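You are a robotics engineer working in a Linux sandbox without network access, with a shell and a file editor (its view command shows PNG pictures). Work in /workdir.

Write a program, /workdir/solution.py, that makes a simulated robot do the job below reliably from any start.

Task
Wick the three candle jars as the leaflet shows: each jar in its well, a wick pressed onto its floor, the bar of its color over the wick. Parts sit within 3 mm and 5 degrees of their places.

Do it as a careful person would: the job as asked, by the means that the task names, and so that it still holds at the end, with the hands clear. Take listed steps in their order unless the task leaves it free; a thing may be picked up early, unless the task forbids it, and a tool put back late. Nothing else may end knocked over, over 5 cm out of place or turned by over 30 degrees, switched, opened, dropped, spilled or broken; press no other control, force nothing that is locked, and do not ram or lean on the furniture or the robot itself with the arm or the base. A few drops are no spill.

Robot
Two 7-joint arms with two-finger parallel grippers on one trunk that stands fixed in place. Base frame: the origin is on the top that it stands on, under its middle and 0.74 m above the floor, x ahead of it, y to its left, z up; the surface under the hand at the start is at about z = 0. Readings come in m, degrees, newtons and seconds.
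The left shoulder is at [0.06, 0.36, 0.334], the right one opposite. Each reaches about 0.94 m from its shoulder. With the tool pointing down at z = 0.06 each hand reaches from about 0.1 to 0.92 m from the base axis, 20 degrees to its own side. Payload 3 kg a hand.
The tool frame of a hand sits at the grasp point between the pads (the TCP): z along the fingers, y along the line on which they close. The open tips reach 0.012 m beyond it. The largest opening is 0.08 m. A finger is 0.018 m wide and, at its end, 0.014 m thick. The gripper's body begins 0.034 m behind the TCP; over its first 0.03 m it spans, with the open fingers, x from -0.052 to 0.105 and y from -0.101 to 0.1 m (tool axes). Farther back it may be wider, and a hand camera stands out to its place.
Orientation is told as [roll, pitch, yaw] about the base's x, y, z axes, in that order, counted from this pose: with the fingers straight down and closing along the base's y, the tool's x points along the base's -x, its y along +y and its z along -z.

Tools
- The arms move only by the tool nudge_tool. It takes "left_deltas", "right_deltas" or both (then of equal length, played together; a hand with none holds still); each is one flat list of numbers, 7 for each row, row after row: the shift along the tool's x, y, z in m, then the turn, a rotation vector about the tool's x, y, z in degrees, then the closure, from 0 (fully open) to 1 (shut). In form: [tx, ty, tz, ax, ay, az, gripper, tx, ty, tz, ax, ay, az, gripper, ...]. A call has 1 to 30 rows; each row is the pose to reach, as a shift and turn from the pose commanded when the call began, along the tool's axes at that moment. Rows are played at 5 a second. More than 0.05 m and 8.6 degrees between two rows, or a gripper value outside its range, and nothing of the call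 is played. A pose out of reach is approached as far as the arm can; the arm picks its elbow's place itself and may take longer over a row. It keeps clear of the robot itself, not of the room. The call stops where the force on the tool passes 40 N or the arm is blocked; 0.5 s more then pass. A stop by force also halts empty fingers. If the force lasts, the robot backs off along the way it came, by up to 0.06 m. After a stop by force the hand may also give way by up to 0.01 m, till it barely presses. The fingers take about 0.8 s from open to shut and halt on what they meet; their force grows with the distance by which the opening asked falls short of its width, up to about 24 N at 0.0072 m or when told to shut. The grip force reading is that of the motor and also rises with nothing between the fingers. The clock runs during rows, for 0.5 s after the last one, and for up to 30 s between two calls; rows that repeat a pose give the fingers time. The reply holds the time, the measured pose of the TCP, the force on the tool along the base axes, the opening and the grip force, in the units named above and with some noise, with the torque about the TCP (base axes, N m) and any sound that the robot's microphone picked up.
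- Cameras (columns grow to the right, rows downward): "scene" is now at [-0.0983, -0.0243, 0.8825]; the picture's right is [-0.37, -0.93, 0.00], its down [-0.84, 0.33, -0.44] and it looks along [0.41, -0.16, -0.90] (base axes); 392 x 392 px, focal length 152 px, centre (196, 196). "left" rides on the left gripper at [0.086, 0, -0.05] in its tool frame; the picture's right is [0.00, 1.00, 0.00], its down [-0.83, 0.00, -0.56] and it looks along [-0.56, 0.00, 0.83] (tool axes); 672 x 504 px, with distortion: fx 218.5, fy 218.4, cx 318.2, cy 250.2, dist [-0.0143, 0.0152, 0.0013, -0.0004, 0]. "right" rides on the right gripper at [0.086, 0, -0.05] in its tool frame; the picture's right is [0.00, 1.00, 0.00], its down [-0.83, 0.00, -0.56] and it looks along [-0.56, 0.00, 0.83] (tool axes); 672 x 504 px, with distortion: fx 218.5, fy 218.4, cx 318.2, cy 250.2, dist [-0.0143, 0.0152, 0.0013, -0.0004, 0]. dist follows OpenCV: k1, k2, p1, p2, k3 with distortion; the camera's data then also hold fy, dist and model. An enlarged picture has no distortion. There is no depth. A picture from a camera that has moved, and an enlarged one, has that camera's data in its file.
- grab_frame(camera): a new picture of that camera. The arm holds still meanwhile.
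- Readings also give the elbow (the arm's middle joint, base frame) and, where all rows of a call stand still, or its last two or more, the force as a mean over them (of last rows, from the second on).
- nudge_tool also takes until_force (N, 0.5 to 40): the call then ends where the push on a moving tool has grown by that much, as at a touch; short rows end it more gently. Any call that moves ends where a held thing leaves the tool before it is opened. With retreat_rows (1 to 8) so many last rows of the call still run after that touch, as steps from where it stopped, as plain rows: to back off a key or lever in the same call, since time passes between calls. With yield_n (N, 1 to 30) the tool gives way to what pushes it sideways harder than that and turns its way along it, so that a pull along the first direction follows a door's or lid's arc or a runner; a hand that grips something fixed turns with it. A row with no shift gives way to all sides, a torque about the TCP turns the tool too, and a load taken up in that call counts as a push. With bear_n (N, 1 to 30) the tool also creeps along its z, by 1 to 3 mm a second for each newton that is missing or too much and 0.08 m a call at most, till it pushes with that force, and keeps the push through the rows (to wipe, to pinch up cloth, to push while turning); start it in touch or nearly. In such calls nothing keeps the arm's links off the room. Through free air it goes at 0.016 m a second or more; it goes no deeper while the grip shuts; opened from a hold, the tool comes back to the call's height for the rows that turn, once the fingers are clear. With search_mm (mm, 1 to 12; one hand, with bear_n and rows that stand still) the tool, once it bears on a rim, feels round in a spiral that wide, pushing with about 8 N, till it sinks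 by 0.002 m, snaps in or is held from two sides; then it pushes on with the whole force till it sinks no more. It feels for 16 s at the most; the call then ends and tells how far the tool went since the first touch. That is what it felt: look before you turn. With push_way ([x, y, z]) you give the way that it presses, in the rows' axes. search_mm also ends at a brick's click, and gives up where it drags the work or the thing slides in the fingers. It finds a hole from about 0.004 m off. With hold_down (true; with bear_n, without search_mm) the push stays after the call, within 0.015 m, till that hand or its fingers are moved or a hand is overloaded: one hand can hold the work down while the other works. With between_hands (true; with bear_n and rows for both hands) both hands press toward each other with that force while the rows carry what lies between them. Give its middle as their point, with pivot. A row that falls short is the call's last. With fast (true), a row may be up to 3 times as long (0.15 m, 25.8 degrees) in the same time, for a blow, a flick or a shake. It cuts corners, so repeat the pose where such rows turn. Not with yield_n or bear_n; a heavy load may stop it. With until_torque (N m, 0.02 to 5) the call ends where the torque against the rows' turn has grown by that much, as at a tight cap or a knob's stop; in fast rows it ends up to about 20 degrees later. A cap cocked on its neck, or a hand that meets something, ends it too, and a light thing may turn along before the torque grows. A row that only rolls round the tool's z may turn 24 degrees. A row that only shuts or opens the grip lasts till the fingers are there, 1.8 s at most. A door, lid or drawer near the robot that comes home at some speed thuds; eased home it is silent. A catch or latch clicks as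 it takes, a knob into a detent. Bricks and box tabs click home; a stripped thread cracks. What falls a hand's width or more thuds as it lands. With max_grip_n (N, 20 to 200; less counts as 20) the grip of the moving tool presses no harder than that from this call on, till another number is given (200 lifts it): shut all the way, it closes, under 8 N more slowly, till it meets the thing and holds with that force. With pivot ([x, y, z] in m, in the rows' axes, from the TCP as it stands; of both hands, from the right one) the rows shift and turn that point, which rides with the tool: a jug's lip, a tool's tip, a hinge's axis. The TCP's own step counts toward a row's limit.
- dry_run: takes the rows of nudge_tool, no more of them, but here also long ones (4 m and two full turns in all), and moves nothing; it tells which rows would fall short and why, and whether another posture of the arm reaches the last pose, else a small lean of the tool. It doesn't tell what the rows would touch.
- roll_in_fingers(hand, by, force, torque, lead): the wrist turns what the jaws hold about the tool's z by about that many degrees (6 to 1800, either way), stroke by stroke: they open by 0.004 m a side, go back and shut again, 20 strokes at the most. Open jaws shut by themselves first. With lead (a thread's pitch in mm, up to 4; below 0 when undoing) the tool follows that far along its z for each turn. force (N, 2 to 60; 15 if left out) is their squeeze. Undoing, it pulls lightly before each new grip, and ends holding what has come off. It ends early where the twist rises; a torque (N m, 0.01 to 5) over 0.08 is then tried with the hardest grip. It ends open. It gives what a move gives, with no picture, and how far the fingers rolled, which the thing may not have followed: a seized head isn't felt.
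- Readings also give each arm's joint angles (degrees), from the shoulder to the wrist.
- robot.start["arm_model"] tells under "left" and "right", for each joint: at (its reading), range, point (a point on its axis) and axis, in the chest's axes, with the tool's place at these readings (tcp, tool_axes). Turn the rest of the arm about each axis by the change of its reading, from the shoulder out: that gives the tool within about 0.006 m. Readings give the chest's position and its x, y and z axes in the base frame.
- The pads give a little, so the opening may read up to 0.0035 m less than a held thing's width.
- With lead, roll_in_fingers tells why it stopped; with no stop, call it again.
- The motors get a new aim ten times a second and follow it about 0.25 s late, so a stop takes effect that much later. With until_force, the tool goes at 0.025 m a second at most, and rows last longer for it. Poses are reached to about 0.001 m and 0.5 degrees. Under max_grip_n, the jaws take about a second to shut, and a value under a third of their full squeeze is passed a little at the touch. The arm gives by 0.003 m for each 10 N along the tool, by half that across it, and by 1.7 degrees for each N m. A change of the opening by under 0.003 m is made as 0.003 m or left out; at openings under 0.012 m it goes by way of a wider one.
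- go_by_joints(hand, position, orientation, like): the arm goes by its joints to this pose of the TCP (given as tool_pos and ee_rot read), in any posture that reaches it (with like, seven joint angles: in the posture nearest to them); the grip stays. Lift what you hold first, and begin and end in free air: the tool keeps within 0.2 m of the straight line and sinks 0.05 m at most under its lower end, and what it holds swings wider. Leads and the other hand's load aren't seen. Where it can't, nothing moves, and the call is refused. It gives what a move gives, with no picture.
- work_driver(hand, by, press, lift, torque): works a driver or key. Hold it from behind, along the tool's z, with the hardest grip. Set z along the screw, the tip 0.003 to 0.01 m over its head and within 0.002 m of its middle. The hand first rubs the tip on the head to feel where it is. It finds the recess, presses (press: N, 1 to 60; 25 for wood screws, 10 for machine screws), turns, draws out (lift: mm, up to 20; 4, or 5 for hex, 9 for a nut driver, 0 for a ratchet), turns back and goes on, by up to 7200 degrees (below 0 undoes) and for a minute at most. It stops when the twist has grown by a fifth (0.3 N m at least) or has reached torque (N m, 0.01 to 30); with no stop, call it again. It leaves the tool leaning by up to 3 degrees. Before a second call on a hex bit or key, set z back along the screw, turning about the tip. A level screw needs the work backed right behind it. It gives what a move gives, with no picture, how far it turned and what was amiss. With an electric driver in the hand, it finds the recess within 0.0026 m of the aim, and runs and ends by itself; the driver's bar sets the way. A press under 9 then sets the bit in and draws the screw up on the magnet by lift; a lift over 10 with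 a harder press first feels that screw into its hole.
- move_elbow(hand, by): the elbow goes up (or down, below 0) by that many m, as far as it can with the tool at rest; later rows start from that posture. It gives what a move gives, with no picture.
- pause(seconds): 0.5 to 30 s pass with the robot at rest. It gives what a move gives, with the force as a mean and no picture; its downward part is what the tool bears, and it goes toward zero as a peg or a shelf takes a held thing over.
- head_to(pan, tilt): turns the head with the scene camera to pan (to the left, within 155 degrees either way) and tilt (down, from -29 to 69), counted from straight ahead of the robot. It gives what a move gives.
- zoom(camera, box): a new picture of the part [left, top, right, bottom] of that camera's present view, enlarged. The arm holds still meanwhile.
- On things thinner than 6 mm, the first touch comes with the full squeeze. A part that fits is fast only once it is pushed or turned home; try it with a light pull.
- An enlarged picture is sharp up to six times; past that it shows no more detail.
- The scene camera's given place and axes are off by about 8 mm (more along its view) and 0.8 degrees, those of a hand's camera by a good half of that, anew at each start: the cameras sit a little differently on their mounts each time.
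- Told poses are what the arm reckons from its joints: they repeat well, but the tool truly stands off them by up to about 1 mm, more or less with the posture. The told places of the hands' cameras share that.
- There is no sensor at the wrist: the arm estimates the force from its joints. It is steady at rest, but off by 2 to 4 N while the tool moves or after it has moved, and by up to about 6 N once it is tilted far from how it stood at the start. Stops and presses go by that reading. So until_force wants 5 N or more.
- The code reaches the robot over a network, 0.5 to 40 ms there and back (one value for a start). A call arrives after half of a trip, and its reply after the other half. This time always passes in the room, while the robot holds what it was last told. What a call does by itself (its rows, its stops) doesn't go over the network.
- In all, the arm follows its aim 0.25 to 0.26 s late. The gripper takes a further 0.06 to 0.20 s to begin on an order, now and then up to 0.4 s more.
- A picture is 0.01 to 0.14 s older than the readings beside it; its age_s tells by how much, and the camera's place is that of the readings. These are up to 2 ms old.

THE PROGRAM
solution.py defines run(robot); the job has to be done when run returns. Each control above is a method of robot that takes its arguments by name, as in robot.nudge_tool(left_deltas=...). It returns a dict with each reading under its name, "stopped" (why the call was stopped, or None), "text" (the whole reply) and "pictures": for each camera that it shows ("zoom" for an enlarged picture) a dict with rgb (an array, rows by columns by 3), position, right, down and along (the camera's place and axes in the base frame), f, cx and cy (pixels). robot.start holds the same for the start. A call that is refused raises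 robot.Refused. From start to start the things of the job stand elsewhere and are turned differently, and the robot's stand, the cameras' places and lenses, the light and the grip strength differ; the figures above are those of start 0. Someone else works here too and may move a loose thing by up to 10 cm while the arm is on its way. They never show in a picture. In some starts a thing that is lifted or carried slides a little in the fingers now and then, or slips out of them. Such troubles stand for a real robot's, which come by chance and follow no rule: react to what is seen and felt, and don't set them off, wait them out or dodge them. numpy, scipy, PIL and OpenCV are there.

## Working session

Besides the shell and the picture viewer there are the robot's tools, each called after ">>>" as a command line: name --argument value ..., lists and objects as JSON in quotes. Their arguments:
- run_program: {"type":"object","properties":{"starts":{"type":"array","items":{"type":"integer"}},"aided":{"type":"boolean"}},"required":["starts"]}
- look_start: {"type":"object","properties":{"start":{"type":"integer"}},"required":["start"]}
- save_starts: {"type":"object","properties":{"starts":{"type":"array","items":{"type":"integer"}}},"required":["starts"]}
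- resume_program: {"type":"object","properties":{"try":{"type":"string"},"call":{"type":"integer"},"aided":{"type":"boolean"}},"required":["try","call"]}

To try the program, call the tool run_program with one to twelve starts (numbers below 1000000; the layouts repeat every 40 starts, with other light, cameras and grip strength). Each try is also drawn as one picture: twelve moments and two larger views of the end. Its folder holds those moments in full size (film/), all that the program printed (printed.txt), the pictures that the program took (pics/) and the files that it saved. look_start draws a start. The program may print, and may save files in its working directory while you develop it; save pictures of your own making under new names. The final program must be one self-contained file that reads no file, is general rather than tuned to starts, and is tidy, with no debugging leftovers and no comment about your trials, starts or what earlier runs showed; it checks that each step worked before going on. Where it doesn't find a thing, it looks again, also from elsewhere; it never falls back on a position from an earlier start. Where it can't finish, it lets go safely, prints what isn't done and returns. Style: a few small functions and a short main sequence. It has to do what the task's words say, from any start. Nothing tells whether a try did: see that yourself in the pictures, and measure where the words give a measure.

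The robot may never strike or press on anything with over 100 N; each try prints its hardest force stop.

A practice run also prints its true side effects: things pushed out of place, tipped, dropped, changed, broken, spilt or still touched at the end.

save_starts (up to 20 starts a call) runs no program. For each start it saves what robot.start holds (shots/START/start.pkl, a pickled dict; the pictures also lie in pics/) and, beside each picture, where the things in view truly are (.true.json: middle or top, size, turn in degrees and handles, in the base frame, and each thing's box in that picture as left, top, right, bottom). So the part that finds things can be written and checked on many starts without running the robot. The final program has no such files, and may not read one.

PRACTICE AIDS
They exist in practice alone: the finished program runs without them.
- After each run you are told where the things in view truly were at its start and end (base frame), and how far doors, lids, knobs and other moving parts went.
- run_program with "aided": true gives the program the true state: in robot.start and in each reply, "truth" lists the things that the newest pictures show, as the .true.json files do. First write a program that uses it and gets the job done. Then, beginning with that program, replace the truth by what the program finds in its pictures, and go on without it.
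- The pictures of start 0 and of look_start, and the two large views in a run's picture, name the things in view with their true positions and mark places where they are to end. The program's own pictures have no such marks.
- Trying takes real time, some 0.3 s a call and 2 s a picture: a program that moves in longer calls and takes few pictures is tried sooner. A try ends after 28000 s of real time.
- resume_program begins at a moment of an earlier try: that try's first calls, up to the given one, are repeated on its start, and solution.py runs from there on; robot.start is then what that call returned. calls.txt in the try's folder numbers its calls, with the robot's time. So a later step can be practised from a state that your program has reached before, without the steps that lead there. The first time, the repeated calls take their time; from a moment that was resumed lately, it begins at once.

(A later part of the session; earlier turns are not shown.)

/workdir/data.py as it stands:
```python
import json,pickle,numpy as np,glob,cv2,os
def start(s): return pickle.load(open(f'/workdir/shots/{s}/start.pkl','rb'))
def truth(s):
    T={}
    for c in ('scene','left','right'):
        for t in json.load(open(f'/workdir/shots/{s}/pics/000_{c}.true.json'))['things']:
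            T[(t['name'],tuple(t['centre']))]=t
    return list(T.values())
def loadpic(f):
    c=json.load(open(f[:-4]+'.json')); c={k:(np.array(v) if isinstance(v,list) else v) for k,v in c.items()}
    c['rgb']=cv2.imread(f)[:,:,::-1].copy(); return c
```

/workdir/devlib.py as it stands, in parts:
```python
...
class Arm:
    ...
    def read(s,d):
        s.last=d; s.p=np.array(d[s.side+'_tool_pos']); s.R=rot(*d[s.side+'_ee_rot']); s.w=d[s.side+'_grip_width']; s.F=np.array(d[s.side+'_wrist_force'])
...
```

View /workdir/v.png

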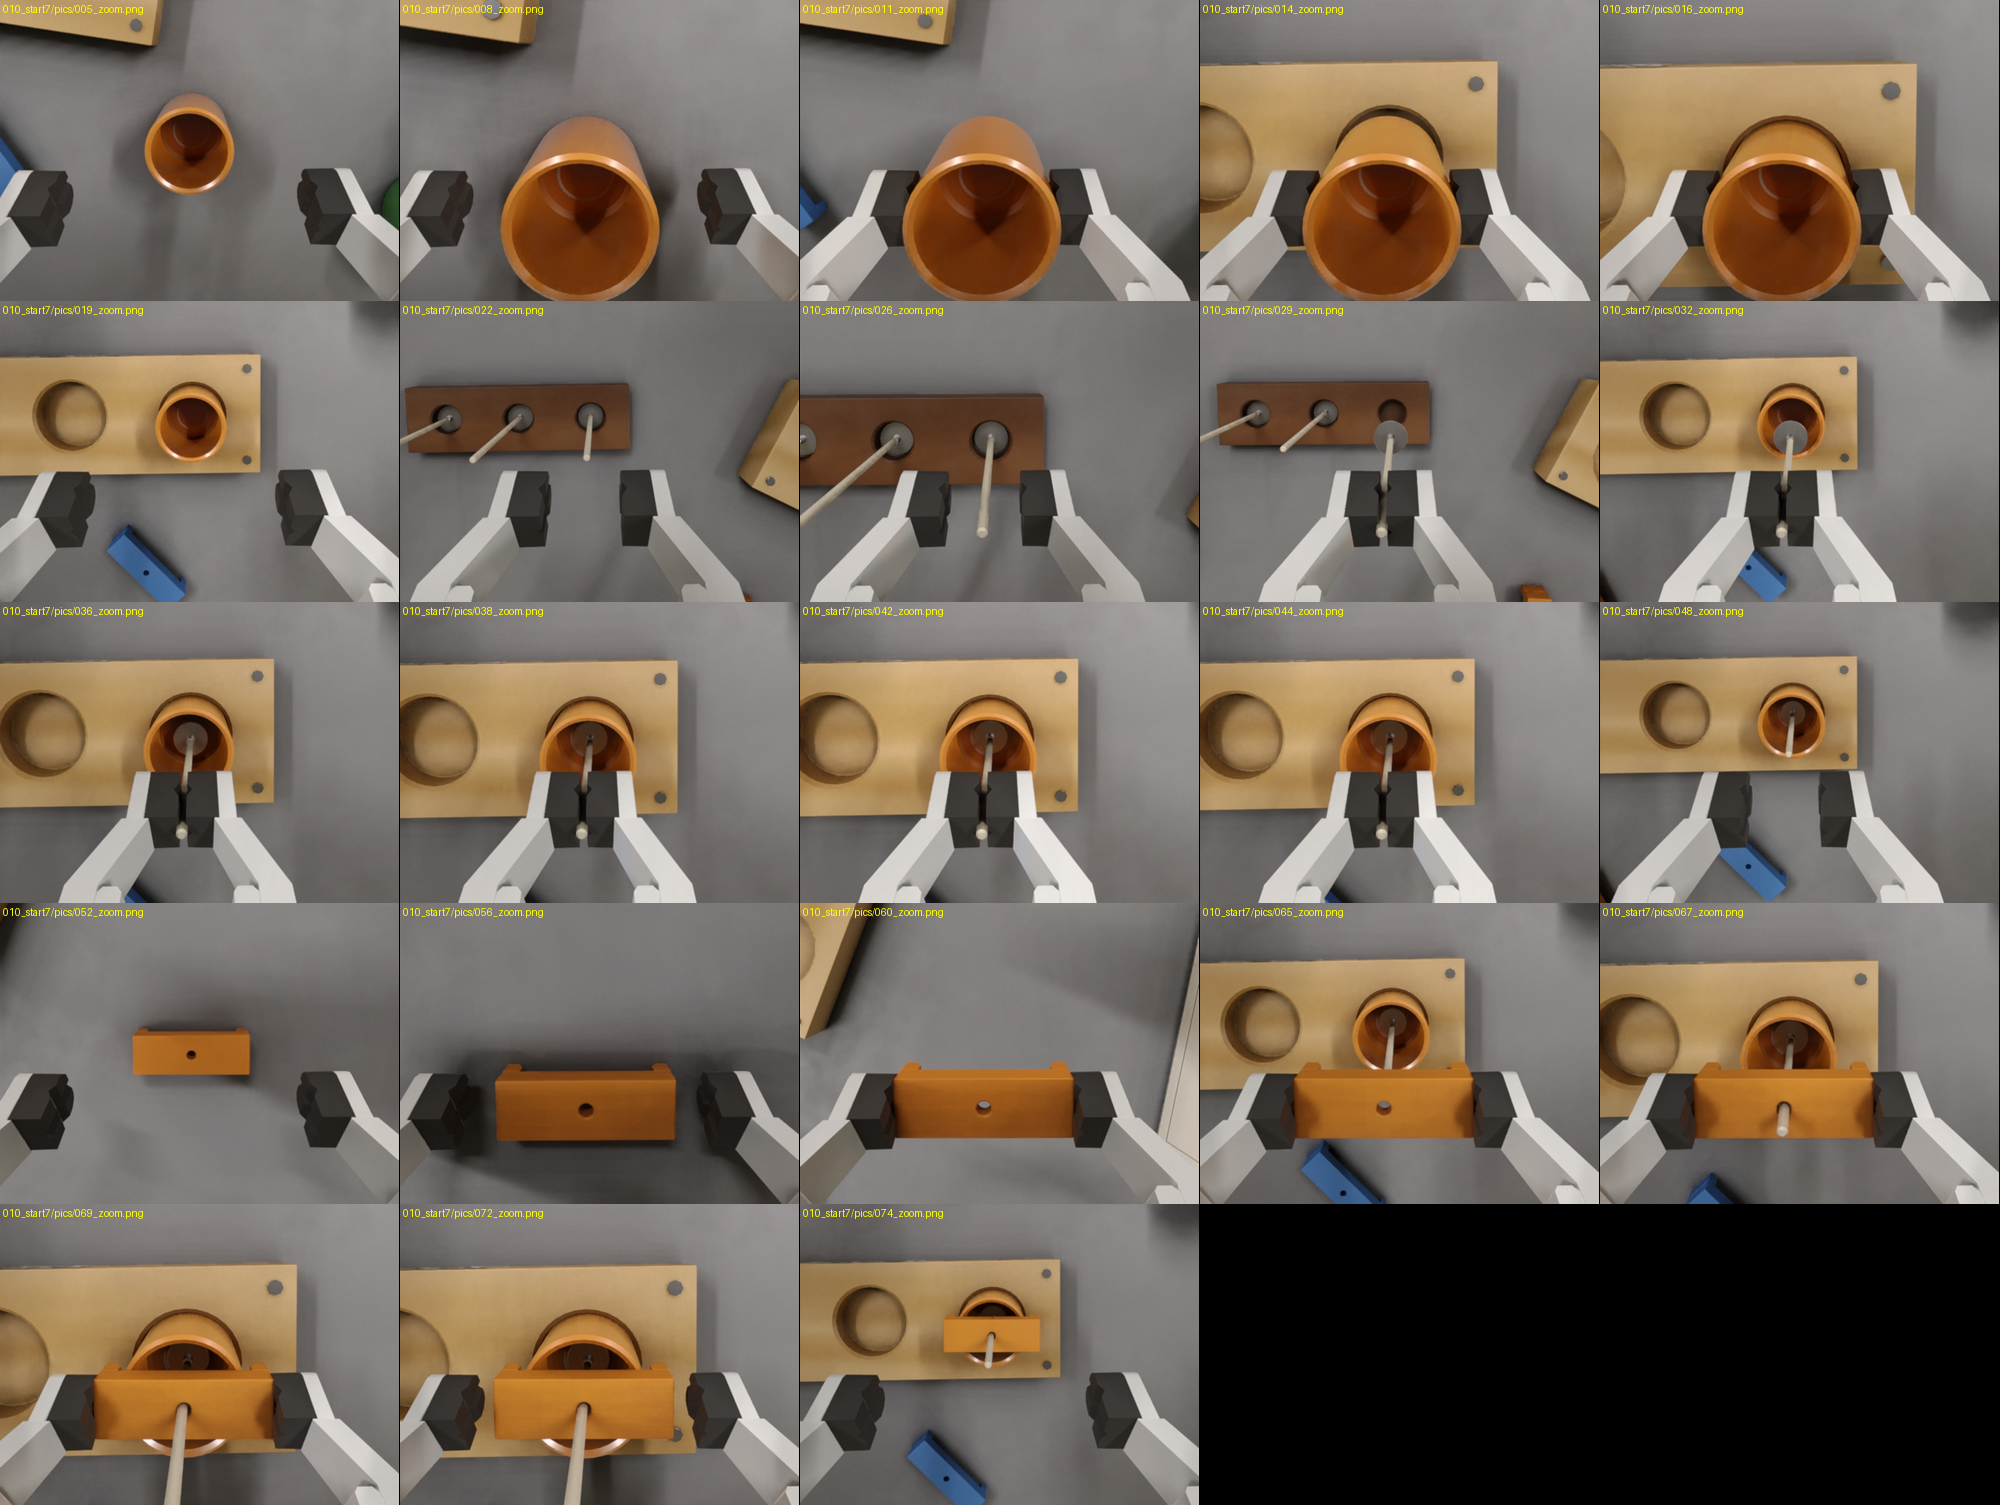

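```bash
mkdir -p /workdir/src; cd /workdir; cat > src/a_head.py <<'E'
"""Wick three candle jars: the jars into their wells, a wick into each, then the bars.

A pose is [x, y, z, yaw, tilt] in metres and degrees; the tilt is about the pose's own y.
The hand's frame sits at the TCP, with z up the fingers and y along the closing line. The hand
works tilted, so that the arm reaches in close to its shoulder, the camera looks straight down
and a wick's end passes beside the palm.
"""
import itertools

import cv2
import numpy as np
from scipy import ndimage
from scipy.optimize import least_squares
from scipy.spatial.transform import Rotation

# Colour: jar radius, jar height, place of its well along the tray.
JARS = {"orange": (0.0225, 0.046, -0.095),
        "green": (0.0255, 0.058, -0.005),
        "blue": (0.0285, 0.070, 0.092)}
TRAY_TOP, WELL_FLOOR, JAR_FLOOR = 0.022, 0.010, 0.007
SCREWS = np.array([[x, y, 0.023] for x in (-0.0341, 0.0341) for y in (-0.1354, 0.1354)])
WICK_LENGTH, BAR_HEIGHT, BAR_FEET = 0.092, 0.015, 0.007
SOCKETS = [[0, y, 0.006] for y in (-0.055, 0, 0.055)]
FULLY_OPEN = 0.08
TILTS = (30, 39, 48)


class Trouble(Exception):
    """A step did not work out."""


# ---------------------------------------------------------------- geometry

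def frame(pose):
    """The 4 x 4 matrix of a pose, or those of a list of poses."""
    pose = np.asarray(pose, float)
    matrix = np.tile(np.eye(4), pose.shape[:-1] + (1, 1))
    matrix[..., :3, :3] = Rotation.from_euler("ZY", pose[..., 3:], degrees=True).as_matrix()
    matrix[..., :3, 3] = pose[..., :3]
    return matrix


def pose_of(matrix):
    """The pose nearest to a matrix."""
    yaw = np.arctan2(-matrix[0, 1], matrix[1, 1])
    tilt = np.arctan2(-matrix[2, 0], matrix[2, 2])
    return np.r_[matrix[:3, 3], np.degrees([yaw, tilt])]


def rigid(shift, turn):
    matrix = np.eye(4)
    matrix[:3, :3], matrix[:3, 3] = turn.as_matrix(), shift
    return matrix


def apply(matrix, points):
    return np.asarray(points) @ matrix[..., :3, :3].swapaxes(-1, -2) + matrix[..., None, :3, 3]


def raised(pose, by):
    return pose + np.array([0, 0, by, 0, 0])


def wrap(angle, period=360):
    return (angle + period / 2) % period - period / 2


def grid(*axes):
    return np.array(list(itertools.product(*axes)), float)


def apart(a, b):
    return np.hypot(a[0] - b[0], a[1] - b[1])
E
cat > src/b_vision.py <<'E'


# ---------------------------------------------------------------- shapes

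def ring(radius, low, high, count=36, centre=(0, 0), hole=False):
    """Outline of a cylinder, as rows of [x, y, low z, high z, normal x, normal y]."""
    angle = np.linspace(0, 2 * np.pi, count, endpoint=False)
    normal = np.column_stack([np.cos(angle), np.sin(angle)])
    return np.column_stack([centre + radius * normal, np.full(count, low), np.full(count, high),
                            -normal if hole else normal])


def block(width, length, low, high, count=14, arch=0.0):
    """Outline of a block that is long in y; `arch` is the gap under its long sides."""
    along = np.linspace(-0.38 if arch else -0.47, 0.38 if arch else 0.47, count) * length
    across = np.linspace(-0.4, 0.4, max(5, count // 3)) * width
    return np.array([[s * width / 2, y, low + arch, high, s, 0] for s in (-1, 1) for y in along]
                    + [[x, s * length / 2, low, high, 0, s] for s in (-1, 1) for x in across])


class Shape:
    """What a thing looks like: its colour, its outline, and the flanks of a cylinder."""

    def __init__(self, colour, outline, flank_radius=0.0, flank_heights=()):
        self.colour, self.outline = colour, outline
        self.flank_radius, self.flank_heights = flank_radius, np.array(flank_heights)
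        self.height = outline[:, 3].max()
        self.corners = grid(*[(column.min(), column.max()) for column in
                              (outline[:, 0], outline[:, 1], outline[:, 2:4])])

    def silhouette(self, eyes):
        """Points on the silhouette and their outward normals, for each place of the eye."""
        xy, normal = self.outline[:, :2], self.outline[:, 4:]
        facing = ((eyes[:, None, :2] - xy) * normal).sum(-1) > 0
        z = np.where(facing, self.outline[:, 2], self.outline[:, 3])
        points = [np.dstack([xy + 0 * z[..., None], z])]
        normals = [np.dstack([normal + 0 * z[..., None], 0 * z])]
        distance = np.hypot(eyes[:, 0], eyes[:, 1])
        swing = np.arccos(np.minimum(1, self.flank_radius / np.maximum(distance, 1e-6)))
        for sign in (-1, 1):
            angle = np.arctan2(eyes[:, 1], eyes[:, 0]) + sign * swing
            out = np.column_stack([np.cos(angle), np.sin(angle), 0 * angle])[:, None]
            points.append(out * self.flank_radius + self.flank_heights[:, None] * [0, 0, 1])
            normals.append(out + 0 * points[-1])
        return np.hstack(points), np.hstack(normals)


def jar_shape(colour):
    radius, height, _ = JARS[colour]
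    return Shape(colour, ring(radius - 0.0002, 0.0005, height - 0.0007, 48),
                 radius, np.linspace(0.15, 0.85, 5) * height)


def bar_length(colour):
    return 2 * JARS[colour][0] + 0.013


def bar_shape(colour):
    return Shape(colour, block(0.02, bar_length(colour), 0, BAR_HEIGHT, arch=BAR_FEET))


def leaflet_shape():
    """The foot and the slanted sides of the leaflet, which leans back along its x."""
    foot = [[0, y, 0, 0, -1, 0] for y in np.linspace(-0.2, 0.2, 24)]
    sides = [[0.572 * z, s * 0.21, z, z, 0, s] for s in (-1, 1) for z in np.linspace(0.03, 0.25, 10)]
    return Shape("paper", np.array(foot + sides))


TRAY = Shape("wood", block(0.088, 0.29, 0, TRAY_TOP, 30))
SCREW = Shape("wood", ring(0.0035, 0.0225, 0.023, 16, hole=True))
HOLDER = Shape("brown", block(0.05, 0.17, 0, 0.014, 20))
WICK = Shape("any", np.vstack([ring(0.01, 0.0005, 0.0005, 24),
                               ring(0.0015, 0.06, WICK_LENGTH, 14)]),
             0.0015, np.linspace(0.012, 0.088, 14))
LEAFLET = leaflet_shape()


# ---------------------------------------------------------------- seeing

def colour_map(rgb, colour):
    """How strongly each pixel shows a colour; a step of 1 is a clear edge."""
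    total = rgb.sum(-1) + 0.1
    r, g, b = np.moveaxis(rgb, -1, 0) / total
    if colour == "any":
        return np.dstack([3 * np.log(total), 12 * (r - b), 12 * (g - b)])
    if colour == "paper":
        return 3 * np.log(total) - 8 * np.abs(r - b)
    strength = {"orange": 6 * (r - b), "blue": 8 * (b - r), "green": 12 * (g - np.maximum(r, b)),
                "wood": 12 * np.minimum(g - b, 0.15), "brown": 12 * np.minimum(r - g, 0.2)}
    return np.maximum(strength[colour], 0)


class Picture:
    """An undistorted, white-balanced picture with the place of its camera."""

    def __init__(self, data, white=255.0, correction=np.eye(4)):
        self.rgb = (data["rgb"] / white).astype(np.float32)
        self.f, self.centre = data["f"], np.array([data["cx"], data["cy"]])
        self.told = np.eye(4)
        self.told[:3] = np.column_stack([data[k] for k in ("right", "down", "along", "position")])
        self.eye = self.told @ correction
        self.maps = {}

    def pixels(self, points, eye=None):
        eye = self.eye if eye is None else eye
        seen = (points - eye[:3, 3]) @ eye[:3, :3]
        return self.centre + self.f * seen[..., :2] / np.maximum(seen[..., 2:], 1e-3)

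    def sample(self, image, points):
        """The image's values at a 2-d array of points; NaN out of view."""
        where = np.clip(self.pixels(points) - 0.5, -9, 9999).astype(np.float32)
        return cv2.remap(image, where, None, cv2.INTER_LINEAR, borderValue=(np.nan,) * 4)

    def grey(self, around):
        """The colour of the table top about a place, for the white balance."""
        spots = grid(*[np.linspace(-0.15, 0.15, 31)] * 2, [0]) + [*around[:2], 0]
        return np.nanmedian(self.sample(self.rgb, spots[None])[0], axis=0) * 255 * 2

    def hide(self, points):
        """Grey out what lies within the hull of these points."""
        hull = cv2.convexHull(np.clip(self.pixels(points), -9999, 9999).astype(np.int32))
        cv2.fillConvexPoly(self.rgb, hull, (0.5, 0.5, 0.5))
        self.maps = {}

    def map(self, colour, blur):
        blur = round(float(np.clip(blur, 0.5, 12)), 1)
        if (colour, blur) not in self.maps:
            self.maps[colour, blur] = cv2.GaussianBlur(colour_map(self.rgb, colour), (0, 0), blur)
        return self.maps[colour, blur]

    def score(self, shape, poses, width, within=np.eye(4)):
        """How much of the shape's silhouette shows as an edge, for each pose (up to 1)."""
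        frames = within @ frame(poses)
        eyes = apply(np.linalg.inv(frames), self.eye[None, :3, 3])[:, 0]
        points, normals = shape.silhouette(eyes)
        pixel = np.median(np.linalg.norm(eyes, axis=1)) / self.f
        width = max(width, pixel)
        image = self.map(shape.colour, 0.6 * width / pixel)
        step = (self.sample(image, apply(frames, points - width * normals))
                - self.sample(image, apply(frames, points + width * normals)))
        if step.ndim == 3:
            step = np.linalg.norm(step, axis=2)
        return np.nan_to_num(np.tanh(step)).mean(1)

    def fit(self, shape, pose, reach, finest=0.0005, within=np.eye(4)):
        """The best pose within about `reach` (one for each coordinate) of a guess, and its score."""
        pose, step = np.array(pose, float), np.array(reach, float) / 2
        moves = grid(*[(0, -1, 1, -2, 2) if r else (0,) for r in reach])
        while True:
            poses = pose + moves * step
            scores = self.score(shape, poses, max(step[:2].max(), finest), within)
            pose, step = poses[scores.argmax()], step / 2
            if step[:2].max() < finest / 8:
                return pose, self.score(shape, [pose], max(finest, 0.0012), within)[0]

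    def spots(self, shape, size, count):
        """The places on the table where the shape's colour stands out most."""
        cell = size / 4
        ground = np.stack(np.meshgrid(np.arange(-0.15, 0.95, cell), np.arange(-0.85, 0.85, cell),
                                      [shape.height * 0.8], indexing="ij"), -1)[:, :, 0]
        top = self.sample(self.map(shape.colour, 1), ground)
        top = np.minimum(np.nan_to_num(top), 3)
        blob = cv2.GaussianBlur(top, (0, 0), 1.5) - 0.7 * cv2.GaussianBlur(top, (0, 0), 6)
        peaks = (blob == ndimage.maximum_filter(blob, 5)) & (blob > 0.2)
        return ground[peaks][np.argsort(-blob[peaks])[:count]]

    def search(self, shape, size, turns=(0,), count=12):
        """The best match of a shape anywhere on the table, and its score."""
        offsets = np.arange(-4, 5) * size / 5
        near = grid(offsets, offsets, [0], turns, [0])
        rough = []
        for x, y, _ in self.spots(shape, size, count):
            scores = self.score(shape, near + [x, y, 0, 0, 0], size / 5)
            rough.append((scores.max(), near[scores.argmax()] + [x, y, 0, 0, 0]))
        reach = [size / 4, size / 4, 0, 8 * (len(turns) > 1), 0]
        fits = [self.fit(shape, pose, reach, 0.001) for _, pose in sorted(rough, key=lambda r: -r[0])[:3]]
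        return max(fits, key=lambda fit: fit[1], default=(None, 0))

    def leaflet(self):
        """The leaflet's pose; it faces the robot, so its x points away from it."""
        best = []
        for yaw in range(-75, 76, 5):
            poses = grid(np.arange(0.2, 0.8, 0.02), np.arange(-0.4, 0.4, 0.02), [0], [yaw], [0])
            scores = self.score(LEAFLET, poses, 0.014)
            best.append((scores.max(), poses[scores.argmax()]))
        fits = [self.fit(LEAFLET, pose, [0.02, 0.02, 0, 5, 0], 0.003)
                for _, pose in sorted(best, key=lambda b: -b[0])[:5]]
        return max(fits, key=lambda fit: fit[1])
E
cat > t.py <<'E'
from data import *
import time,pickle
exec(open('src/a_head.py').read()+open('src/b_vision.py').read())
np.set_printoptions(precision=1,suppress=True,linewidth=200)
trays=pickle.load(open('trays.pkl','rb'))
for s in range(40):
    d=start(s)['pictures']['scene']; T={t['name']:t for t in truth(s)}
    t0=time.time()
    p=Picture(d); p=Picture(d,p.grey([0.2,0]))
    lf,sc=p.leaflet(); t=T['leaflet']; L=frame([*t['centre'][:2],0,t['yaw']+90,0]); e=lf[:2]-apply(L,[[-.0965,0,0]])[0,:2]
    o=f"{s} leaf {e*1000} {wrap(lf[3]-t['yaw']-90):.0f} {sc:.2f}"
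    p.hide(apply(frame(lf),[[-.01,.22,0],[-.01,-.22,0],[.15,.22,.27],[.15,-.22,.27]]))
    tr,sc=p.search(TRAY,0.08,range(0,180,6)); o+=f" tray {np.linalg.norm(tr[:2]-trays[s][0])*1000:.0f} {sc:.2f}"
    for n,sh,size,turns in [('wick holder',HOLDER,.05,range(0,180,10))]+[(c+' candle jar',jar_shape(c),.04,[0]) for c in JARS]+[(c+' centering bar',bar_shape(c),.02,range(0,180,15)) for c in JARS]:
        q,sc=p.search(sh,size,turns)
        o+=f" |{n[0]}{n[-3]} "+(f"{apart(q,T[n]['centre'])*1000:.0f} {sc:.2f}" if q is not None and n in T else '-')
    print(o,f'{time.time()-t0:.1f}s')
E
python3 t.py
```

```text
0 leaf [ 2.2 -3.1] 0 0.79 tray 1 0.50 |wd 10 0.49 |oj 4 0.82 |gj 6 0.73 |bj 10 0.78 |ob 559 0.70 |gb 6 0.65 |bb 685 0.60 2.3s
1 leaf [ 14.5 -17.8] 0 0.79 tray 6 0.48 |wd 17 0.76 |oj 20 0.85 |gj 19 0.82 |bj 19 0.80 |ob 20 0.78 |gb 16 0.74 |bb 17 0.77 1.9s
2 leaf [6.3 1.7] -1 0.76 tray 4 0.49 |wd 7 0.57 |oj 6 0.77 |gj 6 0.79 |bj 4 0.80 |ob 660 0.72 |gb 761 0.71 |bb 9 0.60 1.6s
3 leaf [-21.2  -4.2] -0 0.84 tray 6 0.46 |wd 25 0.74 |oj 20 0.87 |gj 19 0.86 |bj 20 0.88 |ob 583 0.75 |gb 25 0.74 |bb 20 0.70 1.7s
4 leaf [ 2.3 -3.1] -1 0.74 tray 5 0.51 |wd 5 0.75 |oj 4 0.84 |gj 4 0.82 |bj 4 0.74 |ob 433 0.71 |gb 378 0.57 |bb 5 0.68 1.6s
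5 leaf [-2.  14.7] -1 0.76 tray 745 0.49 |wd 17 0.60 |oj 13 0.77 |gj 12 0.78 |bj 13 0.83 |ob 294 0.66 |gb 573 0.70 |bb 98 0.70 2.2s
6 leaf [ 2.5 12.2] 2 0.77 tray 5 0.53 |wd - |oj 10 0.84 |gj 13 0.83 |bj 13 0.45 |ob 5 0.76 |gb 534 0.81 |bb 7 0.74 2.1s
7 leaf [76.1 45.3] -0 0.59 tray 5 0.55 |wd 26 0.73 |oj 20 0.87 |gj 20 0.87 |bj 20 0.85 |ob 20 0.75 |gb 21 0.67 |bb 21 0.78 1.7s
8 leaf [ 6.4 10. ] 0 0.82 tray 6 0.53 |wd 14 0.70 |oj 10 0.87 |gj 7 0.84 |bj 8 0.84 |ob 168 0.73 |gb 484 0.66 |bb 15 0.67 1.6s
9 leaf [29.1 -0.9] -1 0.77 tray 4 0.54 |wd 26 0.72 |oj 24 0.87 |gj 26 0.81 |bj 26 0.83 |ob 24 0.78 |gb 26 0.75 |bb 26 0.78 1.6s
10 leaf [ -2.8 -10.3] -2 0.74 tray 4 0.51 |wd 19 0.63 |oj 10 0.84 |gj 7 0.80 |bj 11 0.84 |ob 284 0.74 |gb 765 0.67 |bb 17 0.69 1.6s
11 leaf [-7.5 -2.8] -2 0.69 tray 5 0.51 |wd 10 0.60 |oj 10 0.77 |gj 12 0.76 |bj 10 0.78 |ob 12 0.71 |gb 11 0.69 |bb 497 0.62 1.5s
12 leaf [-5.4 -5.4] 1 0.72 tray 734 0.66 |wd - |oj 9 0.89 |gj 9 0.87 |bj 10 0.75 |ob 337 0.76 |gb 399 0.81 |bb 9 0.76 1.5s
13 leaf [-1.2  5.6] 2 0.73 tray 3 0.53 |wd 1 0.71 |oj 11 0.84 |gj 9 0.86 |bj 9 0.88 |ob 3 0.83 |gb 321 0.78 |bb 5 0.76 1.5s
14 leaf [  0.4 -14.2] -1 0.69 tray 6 0.53 |wd 14 0.77 |oj 13 0.86 |gj 13 0.85 |bj 13 0.84 |ob 12 0.77 |gb 16 0.73 |bb 14 0.78 1.5s
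15 leaf [19.7  7.2] -1 0.76 tray 5 0.51 |wd 21 0.72 |oj 13 0.87 |gj 13 0.85 |bj 14 0.86 |ob 15 0.76 |gb 450 0.72 |bb 15 0.75 1.5s
16 leaf [ 19.5 -17.7] -1 0.76 tray 2 0.49 |wd 34 0.66 |oj 25 0.76 |gj 25 0.77 |bj 29 0.84 |ob 30 0.74 |gb 39 0.71 |bb 34 0.70 1.8s
17 leaf [ 4. -5.] 2 0.82 tray 6 0.52 |wd 7 0.81 |oj 9 0.91 |gj 7 0.88 |bj 6 0.88 |ob 8 0.76 |gb 10 0.75 |bb 6 0.82 1.4s
18 leaf [-8.1 -3.1] -0 0.66 tray 3 0.53 |wd 10 0.60 |oj 13 0.86 |gj 11 0.85 |bj 13 0.85 |ob 7 0.71 |gb 10 0.70 |bb 10 0.77 1.6s
19 leaf [-8.4 -6.5] -1 0.75 tray 5 0.53 |wd 16 0.70 |oj 12 0.87 |gj 14 0.86 |bj 12 0.83 |ob 310 0.74 |gb 376 0.75 |bb 588 0.66 1.4s
20 leaf [-4.  32.1] 1 0.85 tray 10 0.48 |wd 39 0.76 |oj 30 0.85 |gj 33 0.85 |bj 29 0.85 |ob 42 0.77 |gb 281 0.68 |bb 40 0.68 2.0s
21 leaf [  6.2 -12.5] -1 0.71 tray 5 0.51 |wd 23 0.59 |oj 19 0.87 |gj 13 0.80 |bj 16 0.80 |ob 21 0.75 |gb 25 0.70 |bb 441 0.60 1.8s
22 leaf [1.9 0.9] -0 0.73 tray 5 0.48 |wd 9 0.69 |oj 4 0.84 |gj 2 0.82 |bj 1 0.82 |ob 380 0.73 |gb 9 0.68 |bb 7 0.76 1.5s
23 leaf [ -7.9 -11.2] 1 0.77 tray 6 0.49 |wd - |oj 16 0.85 |gj 19 0.81 |bj 16 0.82 |ob 13 0.73 |gb 598 0.77 |bb 14 0.72 1.4s
24 leaf [6.2 6.7] -0 0.78 tray 1 0.51 |wd 9 0.66 |oj 6 0.85 |gj 6 0.85 |bj 4 0.79 |ob 77 0.72 |gb 12 0.72 |bb 8 0.67 1.9s
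25 leaf [ 1.5 -8.6] -1 0.73 tray 4 0.57 |wd 18 0.60 |oj 12 0.82 |gj 11 0.83 |bj 14 0.83 |ob 11 0.74 |gb 268 0.72 |bb 11 0.75 2.0s
26 leaf [-7.3 -2.7] -1 0.83 tray 6 0.54 |wd 9 0.69 |oj 6 0.88 |gj 7 0.90 |bj 7 0.89 |ob 485 0.70 |gb 177 0.72 |bb 13 0.70 1.9s
27 leaf [-4.4 -2.8] -2 0.73 tray 6 0.49 |wd 13 0.65 |oj 9 0.86 |gj 8 0.80 |bj 7 0.80 |ob 11 0.71 |gb 468 0.72 |bb 10 0.69 1.9s
28 leaf [  0.8 -12.3] -2 0.81 tray 5 0.48 |wd 14 0.76 |oj 9 0.78 |gj 11 0.80 |bj 9 0.78 |ob 15 0.74 |gb 12 0.72 |bb 19 0.70 2.1s
29 leaf [19.3  5.9] -0 0.85 tray 6 0.53 |wd 20 0.74 |oj 19 0.89 |gj 18 0.84 |bj 20 0.82 |ob 531 0.73 |gb 17 0.75 |bb 20 0.73 2.0s
30 leaf [ 2.8 -5. ] -1 0.64 tray 3 0.50 |wd 11 0.61 |oj 4 0.78 |gj 6 0.77 |bj 6 0.80 |ob 7 0.74 |gb 8 0.73 |bb 13 0.69 2.1s
31 leaf [9.6 4.5] 1 0.74 tray 6 0.52 |wd 8 0.64 |oj 9 0.88 |gj 9 0.85 |bj 8 0.86 |ob 7 0.75 |gb 657 0.75 |bb 8 0.78 2.0s
32 leaf [58.6 34. ] -1 0.61 tray 3 0.51 |wd 27 0.67 |oj 16 0.86 |gj 8 0.84 |bj 18 0.82 |ob 568 0.79 |gb 21 0.69 |bb 26 0.74 2.0s
33 leaf [-2.1  5.7] -1 0.74 tray 6 0.53 |wd 6 0.72 |oj 6 0.88 |gj 4 0.86 |bj 9 0.81 |ob 484 0.74 |gb 7 0.67 |bb 533 0.59 1.7s
34 leaf [10.2 -9.9] 1 0.67 tray 3 0.51 |wd 16 0.74 |oj 15 0.83 |gj 13 0.76 |bj 13 0.83 |ob 702 0.83 |gb 15 0.74 |bb 15 0.77 2.3s
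35 leaf [-5.2  2.5] -1 0.77 tray 5 0.52 |wd 8 0.60 |oj 6 0.83 |gj 9 0.80 |bj 8 0.83 |ob 578 0.74 |gb 406 0.74 |bb 7 0.67 1.6s
36 leaf [ 3.8 -3.3] -1 0.77 tray 6 0.49 |wd 8 0.55 |oj 7 0.79 |gj 6 0.77 |bj 5 0.82 |ob 551 0.67 |gb 7 0.68 |bb 7 0.69 1.7s
37 leaf [ -0.2 -11.3] -1 0.59 tray 5 0.50 |wd 17 0.47 |oj 11 0.77 |gj 12 0.76 |bj 11 0.81 |ob 15 0.66 |gb 571 0.70 |bb 13 0.64 1.6s
38 leaf [  0.3 -13.7] -1 0.70 tray 3 0.47 |wd 21 0.64 |oj 17 0.82 |gj 12 0.76 |bj 12 0.77 |ob 235 0.69 |gb 20 0.65 |bb 18 0.72 1.5s
39 leaf [5.  2.4] 0 0.72 tray 6 0.52 |wd 12 0.55 |oj 5 0.79 |gj 10 0.75 |bj 8 0.73 |ob 4 0.74 |gb 6 0.71 |bb 7 0.76 1.7s
```

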